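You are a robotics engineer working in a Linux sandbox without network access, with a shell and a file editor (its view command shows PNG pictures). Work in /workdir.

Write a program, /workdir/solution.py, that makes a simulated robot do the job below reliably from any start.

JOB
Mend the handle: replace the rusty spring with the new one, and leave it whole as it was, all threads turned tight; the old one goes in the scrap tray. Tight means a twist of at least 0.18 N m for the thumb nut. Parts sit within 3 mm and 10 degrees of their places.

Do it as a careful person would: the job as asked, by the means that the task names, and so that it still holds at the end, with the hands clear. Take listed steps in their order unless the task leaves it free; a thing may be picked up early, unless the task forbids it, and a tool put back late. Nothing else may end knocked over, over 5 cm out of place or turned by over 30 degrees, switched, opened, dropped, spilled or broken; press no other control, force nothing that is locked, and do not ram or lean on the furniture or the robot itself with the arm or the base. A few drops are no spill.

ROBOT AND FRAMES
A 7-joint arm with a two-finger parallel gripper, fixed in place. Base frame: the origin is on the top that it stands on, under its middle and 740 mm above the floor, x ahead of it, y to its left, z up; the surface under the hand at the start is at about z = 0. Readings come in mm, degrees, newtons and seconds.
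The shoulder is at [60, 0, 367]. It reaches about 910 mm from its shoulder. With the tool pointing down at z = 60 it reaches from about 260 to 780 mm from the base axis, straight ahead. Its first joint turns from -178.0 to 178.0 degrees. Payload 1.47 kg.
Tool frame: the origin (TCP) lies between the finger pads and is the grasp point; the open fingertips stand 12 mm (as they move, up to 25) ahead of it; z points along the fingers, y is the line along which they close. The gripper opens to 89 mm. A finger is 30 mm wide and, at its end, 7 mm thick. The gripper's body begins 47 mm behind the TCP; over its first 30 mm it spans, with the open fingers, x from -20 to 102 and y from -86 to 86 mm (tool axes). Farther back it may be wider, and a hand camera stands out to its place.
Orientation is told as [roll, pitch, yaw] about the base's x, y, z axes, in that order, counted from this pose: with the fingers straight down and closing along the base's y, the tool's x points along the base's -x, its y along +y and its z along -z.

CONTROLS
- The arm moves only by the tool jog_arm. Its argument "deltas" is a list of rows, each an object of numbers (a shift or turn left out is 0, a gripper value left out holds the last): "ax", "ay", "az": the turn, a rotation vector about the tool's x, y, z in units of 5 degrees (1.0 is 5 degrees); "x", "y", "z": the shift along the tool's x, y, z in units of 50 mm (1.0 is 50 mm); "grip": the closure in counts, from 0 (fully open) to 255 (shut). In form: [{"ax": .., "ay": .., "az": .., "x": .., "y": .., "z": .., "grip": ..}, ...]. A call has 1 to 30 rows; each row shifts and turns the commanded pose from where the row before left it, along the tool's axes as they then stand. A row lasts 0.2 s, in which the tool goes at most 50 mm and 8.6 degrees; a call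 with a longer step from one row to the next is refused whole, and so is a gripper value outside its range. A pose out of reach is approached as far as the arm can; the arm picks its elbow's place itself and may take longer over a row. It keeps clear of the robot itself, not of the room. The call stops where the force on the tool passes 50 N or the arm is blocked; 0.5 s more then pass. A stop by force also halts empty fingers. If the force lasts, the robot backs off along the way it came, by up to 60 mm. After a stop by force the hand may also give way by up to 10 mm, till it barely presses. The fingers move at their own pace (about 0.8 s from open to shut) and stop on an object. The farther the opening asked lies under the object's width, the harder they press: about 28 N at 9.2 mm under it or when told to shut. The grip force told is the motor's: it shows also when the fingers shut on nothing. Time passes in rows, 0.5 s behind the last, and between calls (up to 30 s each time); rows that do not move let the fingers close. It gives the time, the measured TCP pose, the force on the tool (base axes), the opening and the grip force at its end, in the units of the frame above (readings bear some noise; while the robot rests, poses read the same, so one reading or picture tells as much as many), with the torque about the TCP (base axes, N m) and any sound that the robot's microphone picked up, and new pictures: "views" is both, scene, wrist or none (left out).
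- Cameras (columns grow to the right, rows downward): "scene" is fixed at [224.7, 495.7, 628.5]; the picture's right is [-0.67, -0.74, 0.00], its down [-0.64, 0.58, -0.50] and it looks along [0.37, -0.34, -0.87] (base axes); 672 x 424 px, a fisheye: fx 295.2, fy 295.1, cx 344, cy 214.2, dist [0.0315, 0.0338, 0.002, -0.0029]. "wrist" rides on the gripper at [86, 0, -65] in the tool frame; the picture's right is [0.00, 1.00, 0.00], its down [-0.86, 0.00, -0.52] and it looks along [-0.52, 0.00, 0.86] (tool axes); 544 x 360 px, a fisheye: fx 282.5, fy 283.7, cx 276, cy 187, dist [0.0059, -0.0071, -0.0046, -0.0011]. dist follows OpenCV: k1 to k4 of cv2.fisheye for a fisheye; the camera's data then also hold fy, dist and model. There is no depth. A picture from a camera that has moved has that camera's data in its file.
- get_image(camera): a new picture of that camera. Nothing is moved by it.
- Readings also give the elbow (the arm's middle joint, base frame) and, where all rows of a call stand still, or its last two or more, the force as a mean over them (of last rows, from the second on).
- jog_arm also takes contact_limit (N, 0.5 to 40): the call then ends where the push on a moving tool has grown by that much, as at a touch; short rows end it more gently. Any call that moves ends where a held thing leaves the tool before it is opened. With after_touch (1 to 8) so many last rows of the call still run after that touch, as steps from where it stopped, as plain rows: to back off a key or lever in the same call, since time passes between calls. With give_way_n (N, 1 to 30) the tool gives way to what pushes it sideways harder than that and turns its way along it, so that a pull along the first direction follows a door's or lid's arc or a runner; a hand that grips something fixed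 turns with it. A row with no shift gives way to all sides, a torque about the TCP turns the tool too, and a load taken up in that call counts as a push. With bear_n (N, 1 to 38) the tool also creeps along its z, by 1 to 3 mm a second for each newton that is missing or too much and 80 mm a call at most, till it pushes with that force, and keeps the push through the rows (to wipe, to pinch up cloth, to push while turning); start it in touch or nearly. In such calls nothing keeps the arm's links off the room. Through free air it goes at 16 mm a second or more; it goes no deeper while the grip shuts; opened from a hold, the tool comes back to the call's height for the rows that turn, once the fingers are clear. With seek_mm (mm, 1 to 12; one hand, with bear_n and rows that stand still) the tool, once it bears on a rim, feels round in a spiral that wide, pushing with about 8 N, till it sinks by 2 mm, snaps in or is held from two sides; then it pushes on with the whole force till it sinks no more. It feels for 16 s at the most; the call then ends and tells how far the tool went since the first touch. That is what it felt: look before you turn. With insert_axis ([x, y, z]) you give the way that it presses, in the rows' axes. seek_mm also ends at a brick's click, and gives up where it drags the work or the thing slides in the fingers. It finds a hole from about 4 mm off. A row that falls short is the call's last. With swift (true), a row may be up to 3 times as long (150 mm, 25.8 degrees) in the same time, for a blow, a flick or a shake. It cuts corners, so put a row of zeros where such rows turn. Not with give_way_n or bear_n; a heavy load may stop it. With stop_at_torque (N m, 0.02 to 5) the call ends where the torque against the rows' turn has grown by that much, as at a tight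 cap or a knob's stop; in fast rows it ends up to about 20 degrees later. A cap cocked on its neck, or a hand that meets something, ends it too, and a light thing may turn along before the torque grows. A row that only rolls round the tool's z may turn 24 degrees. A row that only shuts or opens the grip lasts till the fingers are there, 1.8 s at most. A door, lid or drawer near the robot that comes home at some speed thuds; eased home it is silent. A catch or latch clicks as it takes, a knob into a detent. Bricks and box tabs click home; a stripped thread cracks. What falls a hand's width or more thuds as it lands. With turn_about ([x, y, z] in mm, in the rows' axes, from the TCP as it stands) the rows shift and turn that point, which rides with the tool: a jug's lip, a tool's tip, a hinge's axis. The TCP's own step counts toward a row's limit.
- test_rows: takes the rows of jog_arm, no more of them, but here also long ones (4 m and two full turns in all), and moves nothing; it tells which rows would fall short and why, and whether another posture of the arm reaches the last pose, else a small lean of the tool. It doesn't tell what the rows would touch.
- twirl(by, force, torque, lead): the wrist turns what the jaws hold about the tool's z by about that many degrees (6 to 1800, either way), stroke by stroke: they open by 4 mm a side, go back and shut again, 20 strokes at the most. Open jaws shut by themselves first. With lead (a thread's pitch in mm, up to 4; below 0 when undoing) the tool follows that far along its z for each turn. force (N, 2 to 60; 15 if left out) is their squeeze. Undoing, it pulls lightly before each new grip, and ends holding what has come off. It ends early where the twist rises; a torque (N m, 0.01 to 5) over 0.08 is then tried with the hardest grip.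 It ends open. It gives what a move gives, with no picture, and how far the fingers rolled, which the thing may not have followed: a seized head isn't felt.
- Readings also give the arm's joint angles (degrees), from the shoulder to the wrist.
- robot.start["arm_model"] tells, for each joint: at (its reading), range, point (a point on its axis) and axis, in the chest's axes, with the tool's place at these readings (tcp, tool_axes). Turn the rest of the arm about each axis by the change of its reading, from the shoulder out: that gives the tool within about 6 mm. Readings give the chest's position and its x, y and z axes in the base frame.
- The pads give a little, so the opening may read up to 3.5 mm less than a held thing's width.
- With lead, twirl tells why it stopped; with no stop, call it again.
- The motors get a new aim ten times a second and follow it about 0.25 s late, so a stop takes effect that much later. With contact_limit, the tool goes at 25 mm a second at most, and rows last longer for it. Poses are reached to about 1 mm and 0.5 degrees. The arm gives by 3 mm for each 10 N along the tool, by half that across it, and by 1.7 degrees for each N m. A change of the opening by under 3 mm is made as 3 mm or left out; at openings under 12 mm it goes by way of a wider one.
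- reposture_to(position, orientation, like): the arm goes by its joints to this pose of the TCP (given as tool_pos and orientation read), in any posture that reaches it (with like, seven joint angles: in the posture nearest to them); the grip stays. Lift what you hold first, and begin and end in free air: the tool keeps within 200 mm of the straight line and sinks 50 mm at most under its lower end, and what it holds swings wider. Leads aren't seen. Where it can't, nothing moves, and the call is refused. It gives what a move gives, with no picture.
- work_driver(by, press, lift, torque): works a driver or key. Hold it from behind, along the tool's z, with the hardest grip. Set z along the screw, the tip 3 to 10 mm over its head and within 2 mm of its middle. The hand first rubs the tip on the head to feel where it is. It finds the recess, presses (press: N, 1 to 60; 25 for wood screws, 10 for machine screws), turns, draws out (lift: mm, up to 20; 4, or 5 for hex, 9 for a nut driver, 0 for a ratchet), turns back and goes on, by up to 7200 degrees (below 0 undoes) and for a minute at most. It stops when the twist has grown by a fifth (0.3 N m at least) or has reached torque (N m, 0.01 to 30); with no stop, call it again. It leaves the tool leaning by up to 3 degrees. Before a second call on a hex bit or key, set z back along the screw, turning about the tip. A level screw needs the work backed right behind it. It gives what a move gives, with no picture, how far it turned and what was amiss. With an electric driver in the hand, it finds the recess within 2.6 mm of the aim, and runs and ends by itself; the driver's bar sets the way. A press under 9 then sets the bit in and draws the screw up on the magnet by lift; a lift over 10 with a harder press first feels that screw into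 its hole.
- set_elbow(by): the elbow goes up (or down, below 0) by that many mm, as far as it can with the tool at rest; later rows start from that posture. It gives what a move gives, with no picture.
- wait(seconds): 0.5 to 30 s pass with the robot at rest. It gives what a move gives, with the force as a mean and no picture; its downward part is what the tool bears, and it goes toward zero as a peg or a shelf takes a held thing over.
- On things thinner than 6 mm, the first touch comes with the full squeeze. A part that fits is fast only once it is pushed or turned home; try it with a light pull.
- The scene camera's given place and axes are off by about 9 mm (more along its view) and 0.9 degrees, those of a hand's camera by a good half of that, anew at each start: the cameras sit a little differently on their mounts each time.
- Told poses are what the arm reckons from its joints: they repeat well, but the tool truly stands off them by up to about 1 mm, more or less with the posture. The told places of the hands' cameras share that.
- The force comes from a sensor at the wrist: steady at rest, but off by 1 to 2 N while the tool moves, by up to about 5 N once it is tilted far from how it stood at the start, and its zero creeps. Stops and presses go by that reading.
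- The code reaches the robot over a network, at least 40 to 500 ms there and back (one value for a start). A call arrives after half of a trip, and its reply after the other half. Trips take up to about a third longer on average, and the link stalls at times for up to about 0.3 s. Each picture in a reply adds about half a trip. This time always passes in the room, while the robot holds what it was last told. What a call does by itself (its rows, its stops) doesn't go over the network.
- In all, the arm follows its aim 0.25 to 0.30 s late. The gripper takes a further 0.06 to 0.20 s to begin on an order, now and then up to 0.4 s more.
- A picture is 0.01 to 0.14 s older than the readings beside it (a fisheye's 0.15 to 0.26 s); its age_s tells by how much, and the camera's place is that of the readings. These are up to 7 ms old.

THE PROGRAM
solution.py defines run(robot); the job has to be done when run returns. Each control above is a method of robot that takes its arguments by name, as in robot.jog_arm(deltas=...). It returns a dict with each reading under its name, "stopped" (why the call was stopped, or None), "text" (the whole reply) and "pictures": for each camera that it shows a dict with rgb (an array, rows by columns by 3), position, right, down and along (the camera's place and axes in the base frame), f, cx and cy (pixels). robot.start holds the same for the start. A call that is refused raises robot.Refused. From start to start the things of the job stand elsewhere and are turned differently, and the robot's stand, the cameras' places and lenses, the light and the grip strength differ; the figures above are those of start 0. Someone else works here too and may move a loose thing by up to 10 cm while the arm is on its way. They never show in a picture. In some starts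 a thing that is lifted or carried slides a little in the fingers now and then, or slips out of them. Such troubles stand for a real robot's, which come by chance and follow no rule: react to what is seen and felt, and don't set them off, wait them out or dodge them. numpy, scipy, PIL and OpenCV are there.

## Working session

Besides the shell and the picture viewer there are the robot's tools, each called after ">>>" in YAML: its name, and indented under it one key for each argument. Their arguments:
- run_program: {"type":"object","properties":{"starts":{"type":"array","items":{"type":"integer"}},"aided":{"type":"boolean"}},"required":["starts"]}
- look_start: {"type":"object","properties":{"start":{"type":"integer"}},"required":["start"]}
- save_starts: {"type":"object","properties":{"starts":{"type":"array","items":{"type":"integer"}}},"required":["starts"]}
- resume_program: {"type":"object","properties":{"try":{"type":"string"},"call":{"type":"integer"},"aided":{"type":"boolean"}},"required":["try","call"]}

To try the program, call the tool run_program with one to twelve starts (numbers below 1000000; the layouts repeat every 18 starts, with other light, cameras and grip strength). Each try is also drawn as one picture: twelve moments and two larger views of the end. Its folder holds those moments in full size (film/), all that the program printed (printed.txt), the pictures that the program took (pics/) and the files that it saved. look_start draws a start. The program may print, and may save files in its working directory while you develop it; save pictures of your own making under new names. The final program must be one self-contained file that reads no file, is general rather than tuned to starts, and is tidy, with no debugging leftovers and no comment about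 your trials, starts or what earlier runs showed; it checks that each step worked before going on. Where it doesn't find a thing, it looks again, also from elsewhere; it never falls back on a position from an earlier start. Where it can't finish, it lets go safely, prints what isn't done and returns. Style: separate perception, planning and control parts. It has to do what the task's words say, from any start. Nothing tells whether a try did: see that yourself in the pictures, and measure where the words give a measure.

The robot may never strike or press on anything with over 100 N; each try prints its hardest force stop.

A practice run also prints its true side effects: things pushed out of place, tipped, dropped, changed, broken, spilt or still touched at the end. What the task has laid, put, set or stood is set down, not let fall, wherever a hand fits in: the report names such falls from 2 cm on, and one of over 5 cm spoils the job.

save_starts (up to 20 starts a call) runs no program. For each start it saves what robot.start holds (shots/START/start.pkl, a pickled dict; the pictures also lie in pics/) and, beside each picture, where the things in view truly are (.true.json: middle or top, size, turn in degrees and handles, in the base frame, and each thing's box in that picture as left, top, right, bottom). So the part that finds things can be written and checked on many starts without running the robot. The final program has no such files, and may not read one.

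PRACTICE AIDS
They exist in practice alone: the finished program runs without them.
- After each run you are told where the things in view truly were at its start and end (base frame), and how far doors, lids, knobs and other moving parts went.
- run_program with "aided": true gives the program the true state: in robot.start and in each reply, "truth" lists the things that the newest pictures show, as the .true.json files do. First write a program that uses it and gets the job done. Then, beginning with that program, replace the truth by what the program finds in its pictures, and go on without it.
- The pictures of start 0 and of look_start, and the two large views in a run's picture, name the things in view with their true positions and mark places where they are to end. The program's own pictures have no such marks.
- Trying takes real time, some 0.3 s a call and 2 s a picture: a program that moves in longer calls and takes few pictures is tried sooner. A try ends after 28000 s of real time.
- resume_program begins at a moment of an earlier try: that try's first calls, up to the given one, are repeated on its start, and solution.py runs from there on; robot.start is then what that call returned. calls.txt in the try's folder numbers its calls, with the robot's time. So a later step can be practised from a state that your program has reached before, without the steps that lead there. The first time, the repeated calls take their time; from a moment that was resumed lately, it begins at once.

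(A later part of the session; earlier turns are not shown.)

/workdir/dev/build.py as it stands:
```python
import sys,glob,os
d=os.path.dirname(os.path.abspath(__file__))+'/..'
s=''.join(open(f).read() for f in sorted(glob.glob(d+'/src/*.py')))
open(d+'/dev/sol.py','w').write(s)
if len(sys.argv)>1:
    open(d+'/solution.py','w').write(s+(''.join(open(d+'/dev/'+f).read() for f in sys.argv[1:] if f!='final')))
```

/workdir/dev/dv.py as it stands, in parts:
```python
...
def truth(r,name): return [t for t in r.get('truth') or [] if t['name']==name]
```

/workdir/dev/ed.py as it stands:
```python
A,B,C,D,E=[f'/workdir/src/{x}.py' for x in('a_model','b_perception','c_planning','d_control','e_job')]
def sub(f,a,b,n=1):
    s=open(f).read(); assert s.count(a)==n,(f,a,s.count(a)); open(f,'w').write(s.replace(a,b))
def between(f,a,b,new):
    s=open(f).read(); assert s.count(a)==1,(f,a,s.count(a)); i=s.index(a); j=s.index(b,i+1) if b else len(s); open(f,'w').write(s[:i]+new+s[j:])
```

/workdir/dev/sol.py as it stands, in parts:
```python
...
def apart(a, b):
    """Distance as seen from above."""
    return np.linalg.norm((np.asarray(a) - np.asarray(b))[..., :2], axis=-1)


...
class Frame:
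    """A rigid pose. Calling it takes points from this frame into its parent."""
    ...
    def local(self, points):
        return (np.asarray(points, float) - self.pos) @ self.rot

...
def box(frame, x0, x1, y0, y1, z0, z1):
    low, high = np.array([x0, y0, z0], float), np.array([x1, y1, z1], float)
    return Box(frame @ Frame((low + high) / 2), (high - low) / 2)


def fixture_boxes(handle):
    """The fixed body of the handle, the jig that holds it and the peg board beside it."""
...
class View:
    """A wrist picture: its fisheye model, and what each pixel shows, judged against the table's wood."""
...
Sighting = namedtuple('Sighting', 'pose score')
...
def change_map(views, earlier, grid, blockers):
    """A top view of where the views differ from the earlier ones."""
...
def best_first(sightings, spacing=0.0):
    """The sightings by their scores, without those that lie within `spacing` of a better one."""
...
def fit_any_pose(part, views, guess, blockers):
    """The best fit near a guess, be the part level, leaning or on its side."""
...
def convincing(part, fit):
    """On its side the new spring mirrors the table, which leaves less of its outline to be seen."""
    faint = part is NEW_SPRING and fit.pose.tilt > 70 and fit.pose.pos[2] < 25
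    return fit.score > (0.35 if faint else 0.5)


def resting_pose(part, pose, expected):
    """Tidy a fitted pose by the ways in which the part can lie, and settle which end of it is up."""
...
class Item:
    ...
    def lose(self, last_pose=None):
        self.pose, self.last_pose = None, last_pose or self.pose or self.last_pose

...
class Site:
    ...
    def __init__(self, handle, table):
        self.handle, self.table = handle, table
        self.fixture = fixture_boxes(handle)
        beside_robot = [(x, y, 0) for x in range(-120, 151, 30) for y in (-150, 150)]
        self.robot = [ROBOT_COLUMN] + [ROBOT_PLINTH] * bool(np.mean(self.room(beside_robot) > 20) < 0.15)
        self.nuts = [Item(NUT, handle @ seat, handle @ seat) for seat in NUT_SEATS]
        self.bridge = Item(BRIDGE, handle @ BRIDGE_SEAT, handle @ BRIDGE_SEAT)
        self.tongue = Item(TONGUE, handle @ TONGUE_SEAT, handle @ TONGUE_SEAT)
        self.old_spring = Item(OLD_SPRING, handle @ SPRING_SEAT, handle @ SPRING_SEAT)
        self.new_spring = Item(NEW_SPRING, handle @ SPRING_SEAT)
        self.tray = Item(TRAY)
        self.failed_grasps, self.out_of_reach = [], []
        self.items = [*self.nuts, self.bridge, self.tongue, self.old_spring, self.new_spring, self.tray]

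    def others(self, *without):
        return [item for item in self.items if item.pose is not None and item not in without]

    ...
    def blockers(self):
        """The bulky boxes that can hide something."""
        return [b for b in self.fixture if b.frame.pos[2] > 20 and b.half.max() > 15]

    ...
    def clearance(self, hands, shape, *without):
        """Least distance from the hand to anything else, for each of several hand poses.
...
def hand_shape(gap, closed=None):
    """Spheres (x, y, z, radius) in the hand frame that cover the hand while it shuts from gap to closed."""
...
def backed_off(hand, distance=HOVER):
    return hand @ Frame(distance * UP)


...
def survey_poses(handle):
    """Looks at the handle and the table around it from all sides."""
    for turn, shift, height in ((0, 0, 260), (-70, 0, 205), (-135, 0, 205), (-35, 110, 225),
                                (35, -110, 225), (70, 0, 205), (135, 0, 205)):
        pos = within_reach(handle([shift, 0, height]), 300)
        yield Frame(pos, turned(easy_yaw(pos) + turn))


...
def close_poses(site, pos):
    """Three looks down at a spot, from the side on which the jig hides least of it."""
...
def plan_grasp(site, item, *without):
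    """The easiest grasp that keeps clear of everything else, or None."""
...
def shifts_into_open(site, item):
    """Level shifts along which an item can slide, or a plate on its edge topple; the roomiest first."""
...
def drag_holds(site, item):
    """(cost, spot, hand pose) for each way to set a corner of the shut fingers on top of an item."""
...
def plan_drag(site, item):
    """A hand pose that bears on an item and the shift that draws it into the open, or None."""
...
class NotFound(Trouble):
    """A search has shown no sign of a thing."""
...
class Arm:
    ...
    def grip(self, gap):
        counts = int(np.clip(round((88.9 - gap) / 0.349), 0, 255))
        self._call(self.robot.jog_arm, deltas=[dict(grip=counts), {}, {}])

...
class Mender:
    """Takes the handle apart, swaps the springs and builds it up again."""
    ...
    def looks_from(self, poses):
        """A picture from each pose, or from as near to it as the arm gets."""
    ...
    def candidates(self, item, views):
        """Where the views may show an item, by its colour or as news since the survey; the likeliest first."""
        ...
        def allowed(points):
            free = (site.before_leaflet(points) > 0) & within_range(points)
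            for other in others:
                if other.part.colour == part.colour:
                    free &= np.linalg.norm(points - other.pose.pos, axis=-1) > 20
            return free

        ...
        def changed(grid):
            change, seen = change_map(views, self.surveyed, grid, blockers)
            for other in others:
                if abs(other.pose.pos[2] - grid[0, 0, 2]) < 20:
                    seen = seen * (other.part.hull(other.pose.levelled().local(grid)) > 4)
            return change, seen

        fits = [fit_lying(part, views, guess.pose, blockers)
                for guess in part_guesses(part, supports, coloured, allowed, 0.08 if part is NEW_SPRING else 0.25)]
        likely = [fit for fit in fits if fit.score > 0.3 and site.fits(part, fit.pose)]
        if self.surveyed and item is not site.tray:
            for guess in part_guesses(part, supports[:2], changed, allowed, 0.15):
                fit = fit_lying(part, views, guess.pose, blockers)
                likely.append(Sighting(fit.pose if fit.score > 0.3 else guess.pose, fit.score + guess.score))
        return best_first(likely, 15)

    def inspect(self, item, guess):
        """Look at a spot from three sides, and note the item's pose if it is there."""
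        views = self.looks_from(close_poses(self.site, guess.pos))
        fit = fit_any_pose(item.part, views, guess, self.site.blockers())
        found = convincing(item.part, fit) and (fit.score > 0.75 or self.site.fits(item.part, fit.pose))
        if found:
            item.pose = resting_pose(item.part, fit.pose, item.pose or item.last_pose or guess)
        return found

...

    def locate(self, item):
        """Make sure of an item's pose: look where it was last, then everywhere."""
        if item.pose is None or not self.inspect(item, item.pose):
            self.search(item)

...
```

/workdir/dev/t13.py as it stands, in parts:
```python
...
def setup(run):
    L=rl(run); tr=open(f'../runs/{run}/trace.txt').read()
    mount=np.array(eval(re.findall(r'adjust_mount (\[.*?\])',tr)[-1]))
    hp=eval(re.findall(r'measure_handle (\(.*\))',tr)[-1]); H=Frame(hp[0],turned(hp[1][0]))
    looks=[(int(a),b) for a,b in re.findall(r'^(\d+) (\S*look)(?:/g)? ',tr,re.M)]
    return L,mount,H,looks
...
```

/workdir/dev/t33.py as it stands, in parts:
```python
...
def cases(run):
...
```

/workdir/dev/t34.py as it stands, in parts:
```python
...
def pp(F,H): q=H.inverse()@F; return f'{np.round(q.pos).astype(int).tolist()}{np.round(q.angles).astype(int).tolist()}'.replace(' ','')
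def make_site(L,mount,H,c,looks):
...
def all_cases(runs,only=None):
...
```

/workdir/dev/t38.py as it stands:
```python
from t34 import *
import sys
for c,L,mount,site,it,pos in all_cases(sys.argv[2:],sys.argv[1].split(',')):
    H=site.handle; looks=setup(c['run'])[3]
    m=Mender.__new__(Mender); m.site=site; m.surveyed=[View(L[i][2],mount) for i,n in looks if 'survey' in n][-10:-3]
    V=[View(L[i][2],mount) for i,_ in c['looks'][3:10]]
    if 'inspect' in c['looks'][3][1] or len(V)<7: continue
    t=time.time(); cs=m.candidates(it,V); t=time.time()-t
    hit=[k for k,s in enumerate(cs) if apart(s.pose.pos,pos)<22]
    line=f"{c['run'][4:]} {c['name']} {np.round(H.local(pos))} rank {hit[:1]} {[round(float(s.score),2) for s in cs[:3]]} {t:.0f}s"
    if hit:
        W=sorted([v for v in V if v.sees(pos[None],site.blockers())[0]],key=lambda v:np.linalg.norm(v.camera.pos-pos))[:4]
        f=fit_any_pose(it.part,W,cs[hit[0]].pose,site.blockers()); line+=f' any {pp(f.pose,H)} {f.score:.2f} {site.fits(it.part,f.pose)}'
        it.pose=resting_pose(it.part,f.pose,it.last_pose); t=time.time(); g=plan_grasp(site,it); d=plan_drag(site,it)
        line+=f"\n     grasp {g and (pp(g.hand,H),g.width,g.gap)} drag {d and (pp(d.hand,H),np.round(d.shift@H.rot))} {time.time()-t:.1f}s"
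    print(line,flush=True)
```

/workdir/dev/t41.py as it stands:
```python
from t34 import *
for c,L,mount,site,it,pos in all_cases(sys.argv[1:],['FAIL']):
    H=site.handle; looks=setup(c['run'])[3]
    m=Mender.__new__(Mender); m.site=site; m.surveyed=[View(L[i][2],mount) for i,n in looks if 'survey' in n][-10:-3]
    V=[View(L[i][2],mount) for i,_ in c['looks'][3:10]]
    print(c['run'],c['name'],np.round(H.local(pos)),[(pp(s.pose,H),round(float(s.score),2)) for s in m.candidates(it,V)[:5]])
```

View /tmp/a.png

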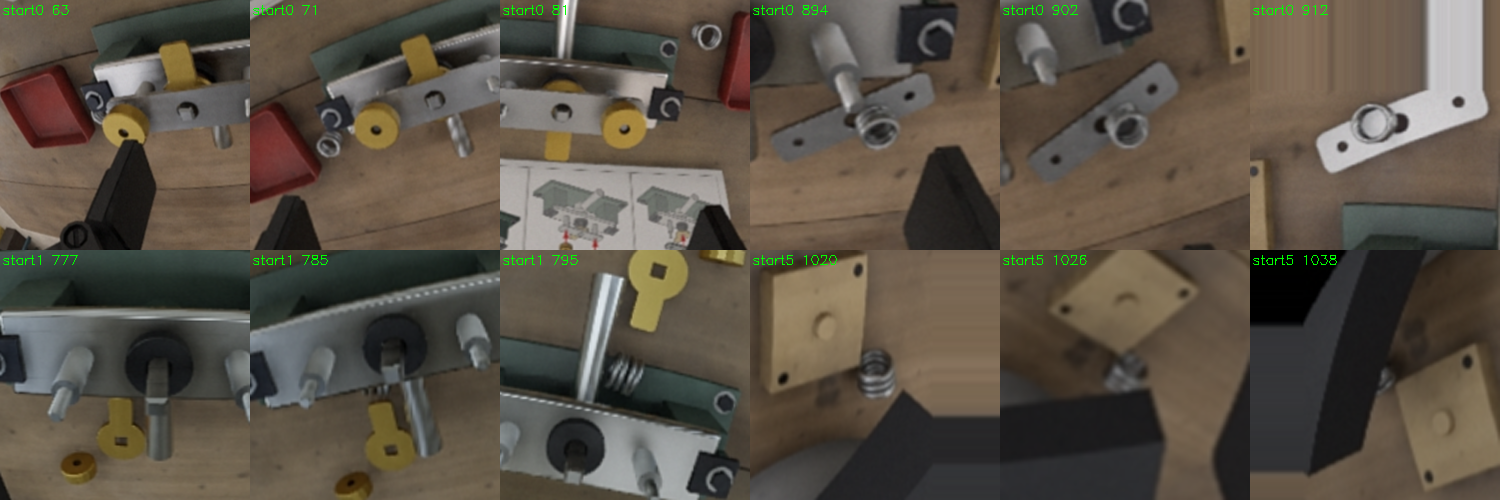

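```bash
cd /workdir/dev && cat > t42.py <<'EOF'
from t34 import *
L,mount,H,cs=cases('032_start0'); c=cs[0]
seen=set()
for i in range(c['n0']-5,len(L)):
    if L[i][2].get('pictures'):
        for t in truth(L[i][2],'thumb nut'):
            k=tuple(np.round(H.local(np.array(t['centre']))/5).astype(int)*5)
            if k not in seen: seen.add(k); print(i,[int(x) for x in k],t['centre'])
print(c['n0'],c['n1'],H.pos,H.yaw)
for i in range(c['n0']-4,c['n0']+1): print(i,np.round(H.local(L[i][2]['tool_pos'])),L[i][2]['finger_gap'],L[i][2].get('sounds') or L[i][2].get('sound'))
EOF
timeout 300 python3 t42.py
cat > t43.py <<'EOF'
from t34 import *
run='032_start6'; L,mount,H,cs=cases(run); looks=setup(run)[3]; c=cs[-1]
site,it=make_site(L,mount,H,c,looks)
it.pose=H@Frame([-15,-80,8])
print([ (i.part.name,pp(i.pose,H)) for i in site.others()])
print(plan_grasp(site,it)); print([np.round(s@H.rot)[:2].tolist() for s in shifts_into_open(site,it)])
hs=[h for h in drag_holds(site,it) if h[0]<8]; print(len(hs))
g=site.clearance([backed_off(h[2],d) for h in hs for d in (0,20,45)],hand_shape(0),it).reshape(-1,3).min(1); print((g>2).sum())
print(plan_drag(site,it))
EOF
timeout 200 python3 t43.py; sed -n '/DONE new/,$p' ../runs/032_start6/trace.txt | head -50 | cut -c1-170
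```

```text
63 [-35, 0, 100] [466.0, 66.0, 102.0]
63 [235, -195, 15] [134.0, 12.0, 13.0]
354 [-80, -120, 10] [412.0, 182.0, 8.0]
59 317 [439.4  40.    0. ] -135.0
55 [ -80. -120.   73.] 24.9 None
56 [ -80. -120.  150.] 24.9 None
57 [ 13.  16. 149.] 24.9 None
58 [ 96. -39. 150.] 37.2 None
59 [ 95. -38. 150.] 14.3 None
[('thumb nut', '[65,-108,11][-22,0,0]'), ('thumb nut', '[2,-160,11][-7,0,0]'), ('bridge plate', '[161,-181,2][0,0,0]'), ('latch tongue', '[51,-79,2][25,0,0]'), ('rusty spring', '[-37,-75,8][-25,0,0]'), ('new spring', '[-15,-80,8][0,0,0]'), ('scrap tray', '[-205,-34,12][3,0,0]')]
None
[[-30.0, -52.0], [30.0, -52.0], [0.0, -25.0], [-13.0, -22.0], [52.0, -30.0], [12.0, -22.0], [22.0, -12.0], [25.0, -0.0], [22.0, 12.0], [12.0, 22.0], [60.0, -0.0], [52.0, 30.0], [30.0, 52.0], [0.0, 60.0]]
1120
36
Drag(hand=<sol.Frame object at 0x7fbca53ba450>, shift=array([-29.9, -52. ,   0. ]))
   # DONE new [-16,-76,8]t0 0 35
852 grab/locate/inspect/travel/move t2414 [494.1, 108.7, 150.0] [0.1, -0.1, 44.0] F [0.7, -1.0, -0.1] g 88.8 j [38, 14, -24, 133, 10, 34, 142]  
853 grab/locate/inspect/look t2416 [494.2, 108.6, 149.9] [0.1, -0.1, 44.2] F [0.6, -0.8, 0.1] g 88.8 j [38, 14, -24, 133, 10, 34, 142] {'views': 'wrist'} 
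854 grab/locate/inspect/travel/move t2418 [494.4, 108.3, 150.2] [0.1, 0.0, 99.1] F [0.8, -0.7, 0.0] g 88.8 j [30, 14, -15, 133, 7, 34, 90]  
855 grab/locate/inspect/look t2419 [494.2, 108.5, 150.0] [0.1, 0.0, 99.0] F [0.8, -0.5, -0.1] g 88.8 j [30, 14, -15, 133, 7, 34, 90] {'views': 'wrist'} 
856 grab/locate/inspect/travel/move t2422 [494.1, 109.0, 149.8] [0.2, 0.1, 154.0] F [0.7, -0.6, 0.1] g 88.8 j [22, 14, -8, 133, 3, 33, 38]  
857 grab/locate/inspect/look t2423 [494.3, 108.7, 149.8] [0.2, 0.1, 154.1] F [0.8, -0.6, -0.2] g 88.8 j [22, 14, -8, 133, 3, 33, 38] {'views': 'wrist'} 
   # fit_pose new spring n3 ([494.5, 108.5, 8.8], [-126.3, 19.6, 1.2]) d[-0.1, -0.1, -0.0] s0.77 0.4s
   # fit_pose new spring n3 ([494.6, 108.5, 8.6], [-121.5, 19.0, 3.3]) d[0.1, -0.2, 0.0] s0.77 0.4s
   # fit_pose new spring n3 ([493.1, 106.7, 7.6], [-128.0, -0.5, 1.0]) d[0.0, -0.1, -0.1] s0.76 0.4s
   # plan_grasp None 2.3s
   # plan_drag (([484.5, 114.6, 46.0], [180.0, -6.0, -18.0]), array([  0., -60.,   0.])) 0.6s
858 grab/fetch/pick_up/hover_over/find_grasp/drag/grip t2430 [494.3, 108.8, 149.8] [0.2, 0.1, 154.1] F [0.7, -0.7, -0.1] g 0.0 j [22, 14, -8, 133, 3, 33, 38]  
859 grab/fetch/pick_up/hover_over/find_grasp/drag/travel/move t2432 [489.5, 101.2, 89.3] [-18.1, -5.8, -179.8] F [0.5, -0.3, 0.1] g 0.0 j [0, 24, 8, 130, 30, 33, -18]  
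860 grab/fetch/pick_up/hover_over/find_grasp/drag/move t2435 [484.2, 113.8, 50.1] [-18.0, -5.9, -179.8] F [0.2, -0.5, 0.5] g 0.0 j [0, 31, 10, 130, 32, 27, -20] {'contact
861 grab/fetch/pick_up/hover_over/find_grasp/drag/move t2437 [483.9, 114.9, 41.1] [-18.0, -5.9, 179.7] F [-0.1, -0.7, 1.4] g 0.0 j [0, 32, 10, 129, 33, 26, -20] {'contact
862 grab/fetch/pick_up/hover_over/find_grasp/drag/move t2439 [488.3, 100.4, 87.1] [-18.0, -5.9, 179.6] F [0.5, -0.3, 0.1] g 0.0 j [0, 24, 8, 131, 30, 32, -18]  
863 grab/fetch/pick_up/hover_over/find_grasp/drag/move t2440 [488.0, 101.1, 150.0] [-18.0, -5.8, 179.7] F [0.2, -0.7, 0.0] g 0.0 j [0, 15, 6, 131, 26, 41, -13]  
864 grab/fetch/pick_up/hover_over/find_grasp/drag/grip t2442 [488.3, 101.1, 150.0] [-18.0, -5.9, 179.7] F [0.2, -0.5, -0.3] g 70.3 j [0, 15, 7, 131, 26, 41, -13]  
865 grab/fetch/pick_up/hover_over/find_grasp/locate/inspect/travel/move t2447 [494.7, 108.4, 150.0] [0.1, 0.3, 44.1] F [0.6, -0.7, 0.0] g 70.3 j [31, 14, -17, 133, 7, 34,
866 grab/fetch/pick_up/hover_over/find_grasp/locate/inspect/look t2448 [494.7, 108.5, 150.1] [0.1, 0.2, 44.2] F [0.7, -0.8, 0.1] g 70.3 j [31, 14, -17, 133, 7, 34, 145] {
867 grab/fetch/pick_up/hover_over/find_grasp/locate/inspect/travel/move t2451 [494.8, 108.7, 149.9] [0.2, -0.2, 99.2] F [0.3, -0.8, -0.2] g 70.3 j [23, 14, -9, 133, 4, 34
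868 grab/fetch/pick_up/hover_over/find_grasp/locate/inspect/look t2452 [494.8, 108.9, 149.9] [0.2, -0.2, 99.0] F [0.2, -1.0, -0.1] g 70.3 j [23, 14, -9, 133, 4, 34, 92] {
869 grab/fetch/pick_up/hover_over/find_grasp/locate/inspect/travel/move t2455 [494.9, 108.5, 149.7] [0.3, 0.3, 153.9] F [0.6, -0.7, 0.2] g 70.3 j [16, 13, -2, 133, 0, 33,
870 grab/fetch/pick_up/hover_over/find_grasp/locate/inspect/look t2456 [495.0, 108.5, 149.7] [0.3, 0.3, 153.7] F [0.5, -0.7, 0.0] g 70.3 j [16, 13, -2, 133, 0, 33, 40] {'
   # fit_pose new spring n3 ([493.5, 107.0, 7.5], [-135.0, 1.2, 0.7]) d[-0.1, 0.0, 0.0] s0.77 0.3s
   # fit_pose new spring n3 ([493.5, 107.1, 7.5], [-134.8, 1.2, 0.5]) d[0.0, -0.1, -0.1] s0.77 0.2s
   # fit_pose new spring n3 ([494.8, 108.3, 8.7], [-131.1, 18.8, 1.1]) d[-0.2, -0.1, -0.2] s0.77 0.2s
   # plan_grasp None 1.0s
   # plan_drag (([477.8, 96.3, 42.6], [-150.0, -6.0, -18.0]), array([ 30., -52.,   0.])) 0.5s
871 grab/fetch/pick_up/hover_over/find_grasp/drag/grip t2463 [494.9, 108.6, 149.6] [0.3, 0.3, 153.7] F [0.6, -0.7, 0.1] g 0.0 j [16, 13, -2, 133, 0, 33, 40]  
872 grab/fetch/pick_up/hover_over/find_grasp/drag/travel/move t2466 [488.5, 86.3, 84.9] [-18.1, -5.9, -150.0] F [0.3, -0.6, 0.8] g 0.0 j [-6, 29, 12, 123, 12, 42, -34]  
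873 grab/fetch/pick_up/hover_over/find_grasp/drag/move t2468 [478.5, 96.8, 47.1] [-18.1, -5.8, -150.1] F [0.2, -0.9, 0.2] g 0.0 j [-5, 33, 12, 124, 13, 36, -34] {'contact
874 grab/fetch/pick_up/hover_over/find_grasp/drag/move t2471 [478.7, 96.5, 41.1] [-18.1, -5.8, -150.1] F [0.3, -0.9, 1.1] g 0.0 j [-5, 34, 12, 124, 13, 35, -34] {'contact
875 grab/fetch/pick_up/hover_over/find_grasp/drag/move t2472 [479.1, 96.6, 40.9] [-18.1, -5.8, -150.1] F [0.1, -0.6, 2.8] g 0.0 j [-5, 34, 12, 124, 13, 35, -34]  
876 grab/fetch/pick_up/hover_over/find_grasp/drag/move t2476 [508.7, 44.2, 39.8] [-17.8, -5.9, -149.9] F [0.1, -0.4, 0.4] g 0.0 j [-8, 37, 10, 118, 10, 40, -38] {'contact
877 grab/fetch/pick_up/hover_over/find_grasp/drag/move t2478 [519.1, 34.4, 85.8] [-17.7, -5.9, -149.9] F [0.7, -0.8, 0.3] g 0.0 j [-10, 32, 9, 116, 10, 47, -38]  
878 grab/fetch/pick_up/hover_over/find_grasp/drag/move t2480 [519.6, 34.8, 151.0] [-17.8, -6.0, -149.9] F [0.3, -0.7, 0.6] g 0.0 j [-10, 24, 10, 116, 10, 55, -37]  
879 grab/fetch/pick_up/hover_over/find_grasp/drag/grip t2482 [519.5, 34.7, 150.5] [-17.9, -6.0, -149.9] F [0.4, -0.9, 0.4] g 70.3 j [-10, 24, 10, 116, 10, 55, -37]  
880 grab/fetch/pick_up/hover_over/find_grasp/locate/inspect/travel/move t2486 [522.9, 55.5, 149.4] [0.1, -0.2, 131.7] F [0.1, -0.8, -0.1] g 70.3 j [11, 16, -5, 129, 2, 35
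881 grab/fetch/pick_up/hover_over/find_grasp/locate/inspect/look t2487 [523.0, 55.7, 149.5] [0.0, -0.2, 131.8] F [0.5, -0.7, 0.3] g 70.3 j [11, 16, -5, 129, 2, 35, 53] {'
882 grab/fetch/pick_up/hover_over/find_grasp/locate/inspect/travel/move t2489 [524.3, 55.1, 150.5] [0.1, -0.1, -172.8] F [0.5, -0.3, 0.3] g 70.3 j [3, 16, 4, 129, -2, 35,
883 grab/fetch/pick_up/hover_over/find_grasp/locate/inspect/look t2491 [523.9, 55.3, 150.5] [0.1, -0.1, -173.0] F [0.4, -1.0, 0.4] g 70.3 j [3, 16, 3, 129, -2, 35, 1] {'v
884 grab/fetch/pick_up/hover_over/find_grasp/locate/inspect/travel/move t2493 [524.0, 55.4, 150.5] [0.1, -0.1, -118.5] F [0.8, -1.0, 0.6] g 70.3 j [-5, 16, 12, 129, -6, 3
885 grab/fetch/pick_up/hover_over/find_grasp/locate/inspect/look t2494 [524.0, 55.2, 150.5] [0.1, -0.1, -118.7] F [0.8, -0.7, 0.4] g 70.3 j [-5, 16, 11, 129, -6, 35, -50]
   # fit_pose new spring n3 ([522.3, 49.3, 9.4], [-166.3, 1.0, -1.4]) d[0.1, -0.4, 0.0] s0.03 0.1s
   # fit_pose new spring n3 ([522.8, 55.1, 8.7], [-167.5, 7.0, -23.8]) d[-0.2, 0.1, 0.2] s0.02 0.1s
   # fit_pose new spring n3 ([524.1, 54.6, 8.1], [-166.6, -0.4, -1.0]) d[0.1, -0.1, -0.0] s0.02 0.1s
886 grab/fetch/pick_up/hover_over/find_grasp/locate/search/grip t2498 [523.9, 55.2, 150.4] [0.1, -0.1, -118.7] F [0.6, -0.8, 0.2] g 88.8 j [-5, 16, 11, 129, -6, 35, -50] 
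887 grab/fetch/pick_up/hover_over/find_grasp/locate/search/inspect/travel/move t2502 [510.3, 182.2, 151.1] [-0.2, 0.1, 146.7] F [0.6, -1.0, 0.1] g 88.8 j [21, 19, 1, 125,
```

```bash
cd /workdir && cat > /tmp/e.py <<'EOF'
import sys; sys.path.insert(0,'/workdir/dev')
from ed import *
sub(E,"                if other.part.colour == part.colour:\n","                if other.part.colour == part.colour == 'brass':\n")
EOF
python3 /tmp/e.py && python3 dev/build.py && cd dev && timeout 560 python3 t38.py FAIL 032_start0 032_start1 032_start5; timeout 300 python3 t41.py 032_start0 032_start1; grep -n "stop\|STOP" ../runs/032_start1/trace.txt | grep -v "grown\|contact" | head -5 | cut -c1-300
```

```text
032_start0 nut [-37.   0. 102.] [('[-36,0,104][0,0,0]', 0.79), ('[-290,187,10][0,0,0]', 0.31), ('[-40,-13,10][0,0,0]', 0.27), ('[40,-11,10][0,0,0]', 0.27), ('[19,-13,10][0,0,0]', 0.26)]
032_start0 new [ 79. -87.  12.] [('[-11,14,8][0,0,0]', 0.85), ('[-160,-160,8][0,0,0]', 0.75), ('[96,-61,16][0,0,0]', 0.73), ('[-41,14,8][0,0,0]', 0.73), ('[65,0,73][0,90,165]', 0.34)]
032_start1 new [-21. -34.  19.] [('[-131,-223,8][0,0,0]', 0.73), ('[172,64,8][0,0,0]', 0.71), ('[-10,15,16][0,0,0]', 0.7), ('[-146,-149,8][0,0,0]', 0.68), ('[-24,-61,16][0,0,0]', 0.63)]
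54:35 take_off/take/unscrew/turn_nut/twirl t269 [302.9, -182.4, 130.9] [0.1, -0.1, -19.4] F [-0.2, 0.0, -0.7] g 26.7 j [32, -17, -77, 161, -37, 28, -171] {'by': -1800, 'lead': -1.0, 'force': 25} fingers rolled: -720.0 | stopped: it has come off its thread and is still held
430:310 take_off/take/unscrew/turn_nut/twirl t1074 [374.9, -183.2, 132.1] [-0.1, 0.0, -9.7] F [0.0, 0.1, -1.1] g 26.7 j [-110, 20, 75, 149, -39, 32, -172] {'by': -1800, 'lead': -1.0, 'force': 25} fingers rolled: -720.0 | stopped: it has come off its thread and is still heldTraceback (most recent call last):
  File "/workdir/dev/t38.py", line 13, in <module>
    f=fit_any_pose(it.part,W,cs[hit[0]].pose,site.blockers()); line+=f' any {pp(f.pose,H)} {f.score:.2f} {site.fits(it.part,f.pose)}'
  File "/workdir/dev/sol.py", line 637, in fit_any_pose
    rough = best_first(fit_pose(part, views, pose, spread, blockers, 6) for pose, spread in starts)
  File "/workdir/dev/sol.py", line 589, in best_first
    for sighting in sorted(sightings, key=lambda s: -s.score):
                    ~~~~~~^^^^^^^^^^^^^^^^^^^^^^^^^^^^^^^^^^^
  File "/workdir/dev/sol.py", line 637, in <genexpr>
    rough = best_first(fit_pose(part, views, pose, spread, blockers, 6) for pose, spread in starts)
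                       ~~~~~~~~^^^^^^^^^^^^^^^^^^^^^^^^^^^^^^^^^^^^^^^^
  File "/workdir/dev/sol.py", line 527, in fit_pose
    finest = min(np.linalg.norm(v.camera.pos - guess.pos) / v.focal[0] for v in views) * 1.3
             ~~~^^^^^^^^^^^^^^^^^^^^^^^^^^^^^^^^^^^^^^^^^^^^^^^^^^^^^^^^^^^^^^^^^^^^^^
ValueError: min() iterable argument is empty
/workdir/dev/t41.py:6: UserWarning: Gimbal lock detected. Setting third angle to zero since it is not possible to uniquely determine all angles.
  print(c['run'],c['name'],np.round(H.local(pos)),[(pp(s.pose,H),round(float(s.score),2)) for s in m.candidates(it,V)[:5]])
```

```bash
cd /workdir && cat > /tmp/e.py <<'EOF'
import sys; sys.path.insert(0,'/workdir/dev')
from ed import *
sub(B,"fit.pose.pos[2] < 25","fit.pose.pos[2] < 22")
sub(E,"change, seen = change_map(views, self.surveyed, grid, blockers)","change, seen = change_map(views, self.surveyed, grid, [*blockers, site.stack])")
sub(C,"        self.fixture = fixture_boxes(handle)\n","        self.fixture, self.stack = fixture_boxes(handle), box(handle, -53, 53, -20, 40, 61, 110)\n")
sub(E,"""        likely = [fit for fit in fits if fit.score > 0.3 and site.fits(part, fit.pose)]
""","""        likely = [Sighting(fit.pose, 2 * fit.score) for fit in fits if fit.score > 0.3 and site.fits(part, fit.pose)]
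""")
between(E,"    def inspect(self, item, guess):","    def locate(self, item):",'''    def inspect(self, item, guesses):
        """Look at each spot from three sides until the item is plain to see, and note its likeliest pose."""
        fits = []
        for guess in guesses:
            views = self.looks_from(close_poses(self.site, guess.pos))
            fit = fit_any_pose(item.part, views, guess, self.site.blockers())
            if convincing(item.part, fit) and (fit.score > 0.75 or self.site.fits(item.part, fit.pose)):
                fits.append(fit)
                if fit.score > 0.6:
                    break
        for fit in best_first(fits)[:1]:
            item.pose = resting_pose(item.part, fit.pose, item.pose or item.last_pose or fit.pose)
        return bool(fits)

    def search(self, item):
        """Look for an item whose place isn't known: in its seat, then all round the handle."""
        site = self.site
        item.lose()
        self.arm.grip(89)
        if item.seat and self.inspect(item, [item.seat]):
            return
        for shift in (0, -170, 170):
            views = self.looks_from(survey_poses(site.handle @ Frame([shift, -abs(shift) / 3, 0])))
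            site.tray.pose = next((fit.pose for fit in self.candidates(site.tray, views)), site.tray.pose)
            if item is site.tray and item.pose is not None:
                return
            if self.inspect(item, [candidate.pose for candidate in self.candidates(item, views)[:5]]):
                return
        raise NotFound(f'the {item.part.name} was not found')

''')
sub(E,"not self.inspect(item, item.pose)","not self.inspect(item, [item.pose])")
EOF
python3 /tmp/e.py && python3 dev/build.py && cd dev && cat > t44.py <<'EOF'
from t34 import *
import warnings; warnings.simplefilter('ignore')
for c,L,mount,site,it,pos in all_cases(sys.argv[1:],['FAIL','DONE']):
    H=site.handle; looks=setup(c['run'])[3]
    m=Mender.__new__(Mender); m.site=site; m.surveyed=[View(L[i][2],mount) for i,n in looks if 'survey' in n][-10:-3]
    V=[View(L[i][2],mount) for i,_ in c['looks'][3:10]]
    if len(V)<7 or 'inspect' in c['looks'][3][1]: continue
    if c['name']=='nut':
        ts=[np.array(t['centre']) for i,_ in c['looks'][:10] for t in truth(L[i][2],'thumb nut')]
        ts=[t for t in ts if t[2]<60]
        if not ts: continue
        pos=ts[0]; site.nuts[1].pose=site.nuts[1].seat
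    cs=m.candidates(it,V)
    hit=[k for k,s in enumerate(cs) if apart(s.pose.pos,pos)<22]
    print(c['run'][-6:],c['name'],c['res'],np.round(H.local(pos)).astype(int),'rank',hit[:1],[round(float(s.score),2) for s in cs[:3]],flush=True)
EOF
(timeout 570 python3 t44.py 032_start0 032_start1 032_start2 > /tmp/o1.txt 2>&1 &) ; timeout 560 python3 t44.py 032_start3 032_start5 032_start6 > /tmp/o2.txt 2>&1; sleep 5; cat /tmp/o1.txt /tmp/o2.txt
```

```text
start0 nut FAIL [ 236 -196   13] rank [] [0.31, 0.29, 0.27]
start0 bridge DONE [ 3 68  2] rank [0] [1.47, 0.71, 0.66]
start0 new DONE [ 95 -67  12] rank [0] [1.03, 0.78, 0.75]
start0 new FAIL [ 79 -87  12] rank [] [0.75, 0.74, 0.69]
start1 nut DONE [-125  -76    8] rank [0] [1.38, 0.29, 0.29]
start1 nut DONE [158 -77  15] rank [0] [1.12, 0.36, 0.32]
start1 bridge DONE [-124   -8    6] rank [0] [1.26, 0.79, 0.71]
start1 tongue DONE [-28 -89   2] rank [0] [1.65, 1.08, 0.66]
start1 old DONE [-89 -99  11] rank [0] [1.23, 0.72, 0.7]
start1 old DONE [136 -99  11] rank [0] [1.17, 0.76, 0.74]
start1 new FAIL [-21 -34  19] rank [0] [0.83, 0.73, 0.72]
start2 nut DONE [  16 -200   13] rank [0] [0.98, 0.24, 0.2]
start2 nut DONE [  77 -200    8] rank [0] [1.62, 0.22]
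start2 nut DONE [-171 -170   10] rank [0] [1.12, 0.19]
start2 bridge DONE [138 125   2] rank [0] [1.44, 0.46, 0.44]
start3 nut DONE [-108 -263    8] rank [0] [1.26, 0.24, 0.23]
start3 nut DONE [154  41   8] rank [0] [1.62, 0.34, 0.23]
start3 nut DONE [170 -79  13] rank [0] [1.29, 0.22, 0.2]
start3 bridge DONE [ 200 -151    2] rank [0] [1.49, 0.65, 0.64]
start5 nut DONE [ 68 110  10] rank [0] [1.31]
start5 nut DONE [ -78 -331    8] rank [0] [1.55]
start5 nut DONE [ -99 -241    8] rank [0] [1.28, 0.3, 0.21]
start5 bridge DONE [ -22 -146    2] rank [0] [1.46, 0.48, 0.47]
start5 bridge DONE [-63 -69   2] rank [0] [1.55, 1.13, 0.7]
start5 tongue DONE [-24 -75   6] rank [0] [1.61, 0.95, 0.71]
start5 old DONE [52 79 11] rank [0] [1.16, 0.78, 0.75]
start5 old DONE [   8 -117    8] rank [0] [1.29, 0.73, 0.72]
start5 new DONE [-148   43    8] rank [0] [1.44, 0.8, 0.72]
start5 new FAIL [225 -80  11] rank [] [0.79, 0.74, 0.72]
start6 nut DONE [109 -79  10] rank [0] [1.38]
start6 bridge DONE [ 42 -92  13] rank [0] [1.15, 0.89, 0.8]
start6 bridge DONE [-112  -80    6] rank [0] [1.51, 0.83, 0.66]
start6 tongue DONE [ 47 -70   2] rank [0] [1.64, 0.87, 0.56]
start6 old DONE [-10  58   8] rank [0] [1.34, 0.73, 0.68]
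start6 old DONE [-37 -75   8] rank [0] [1.35, 0.72, 0.66]
start6 new DONE [-16 -75   8] rank [0] [1.43, 0.87, 0.85]
```

```bash
cd /workdir && grep -n "site.stack\|def inspect" src/*.py && python3 dev/build.py final && python3 dev/lint.py; wc -l solution.py; md5sum solution.py; cp solution.py dev/solution_v6.py; rm -rf /tmp/src_v6; cp -r src /tmp/src_v6; python3 -m pyflakes solution.py 2>&1 | head; df -h /workdir | tail -1
```

```text
src/e_job.py:102:            change, seen = change_map(views, self.surveyed, grid, [*blockers, site.stack])
src/e_job.py:117:    def inspect(self, item, guesses):
undefined set() lines 1931
1931 solution.py
a93bf1a8839583e29ba4718a1fe07007  solution.py
python3.13: No module named pyflakes
/dev/vda        252G  9.9G   72G  13% /
```

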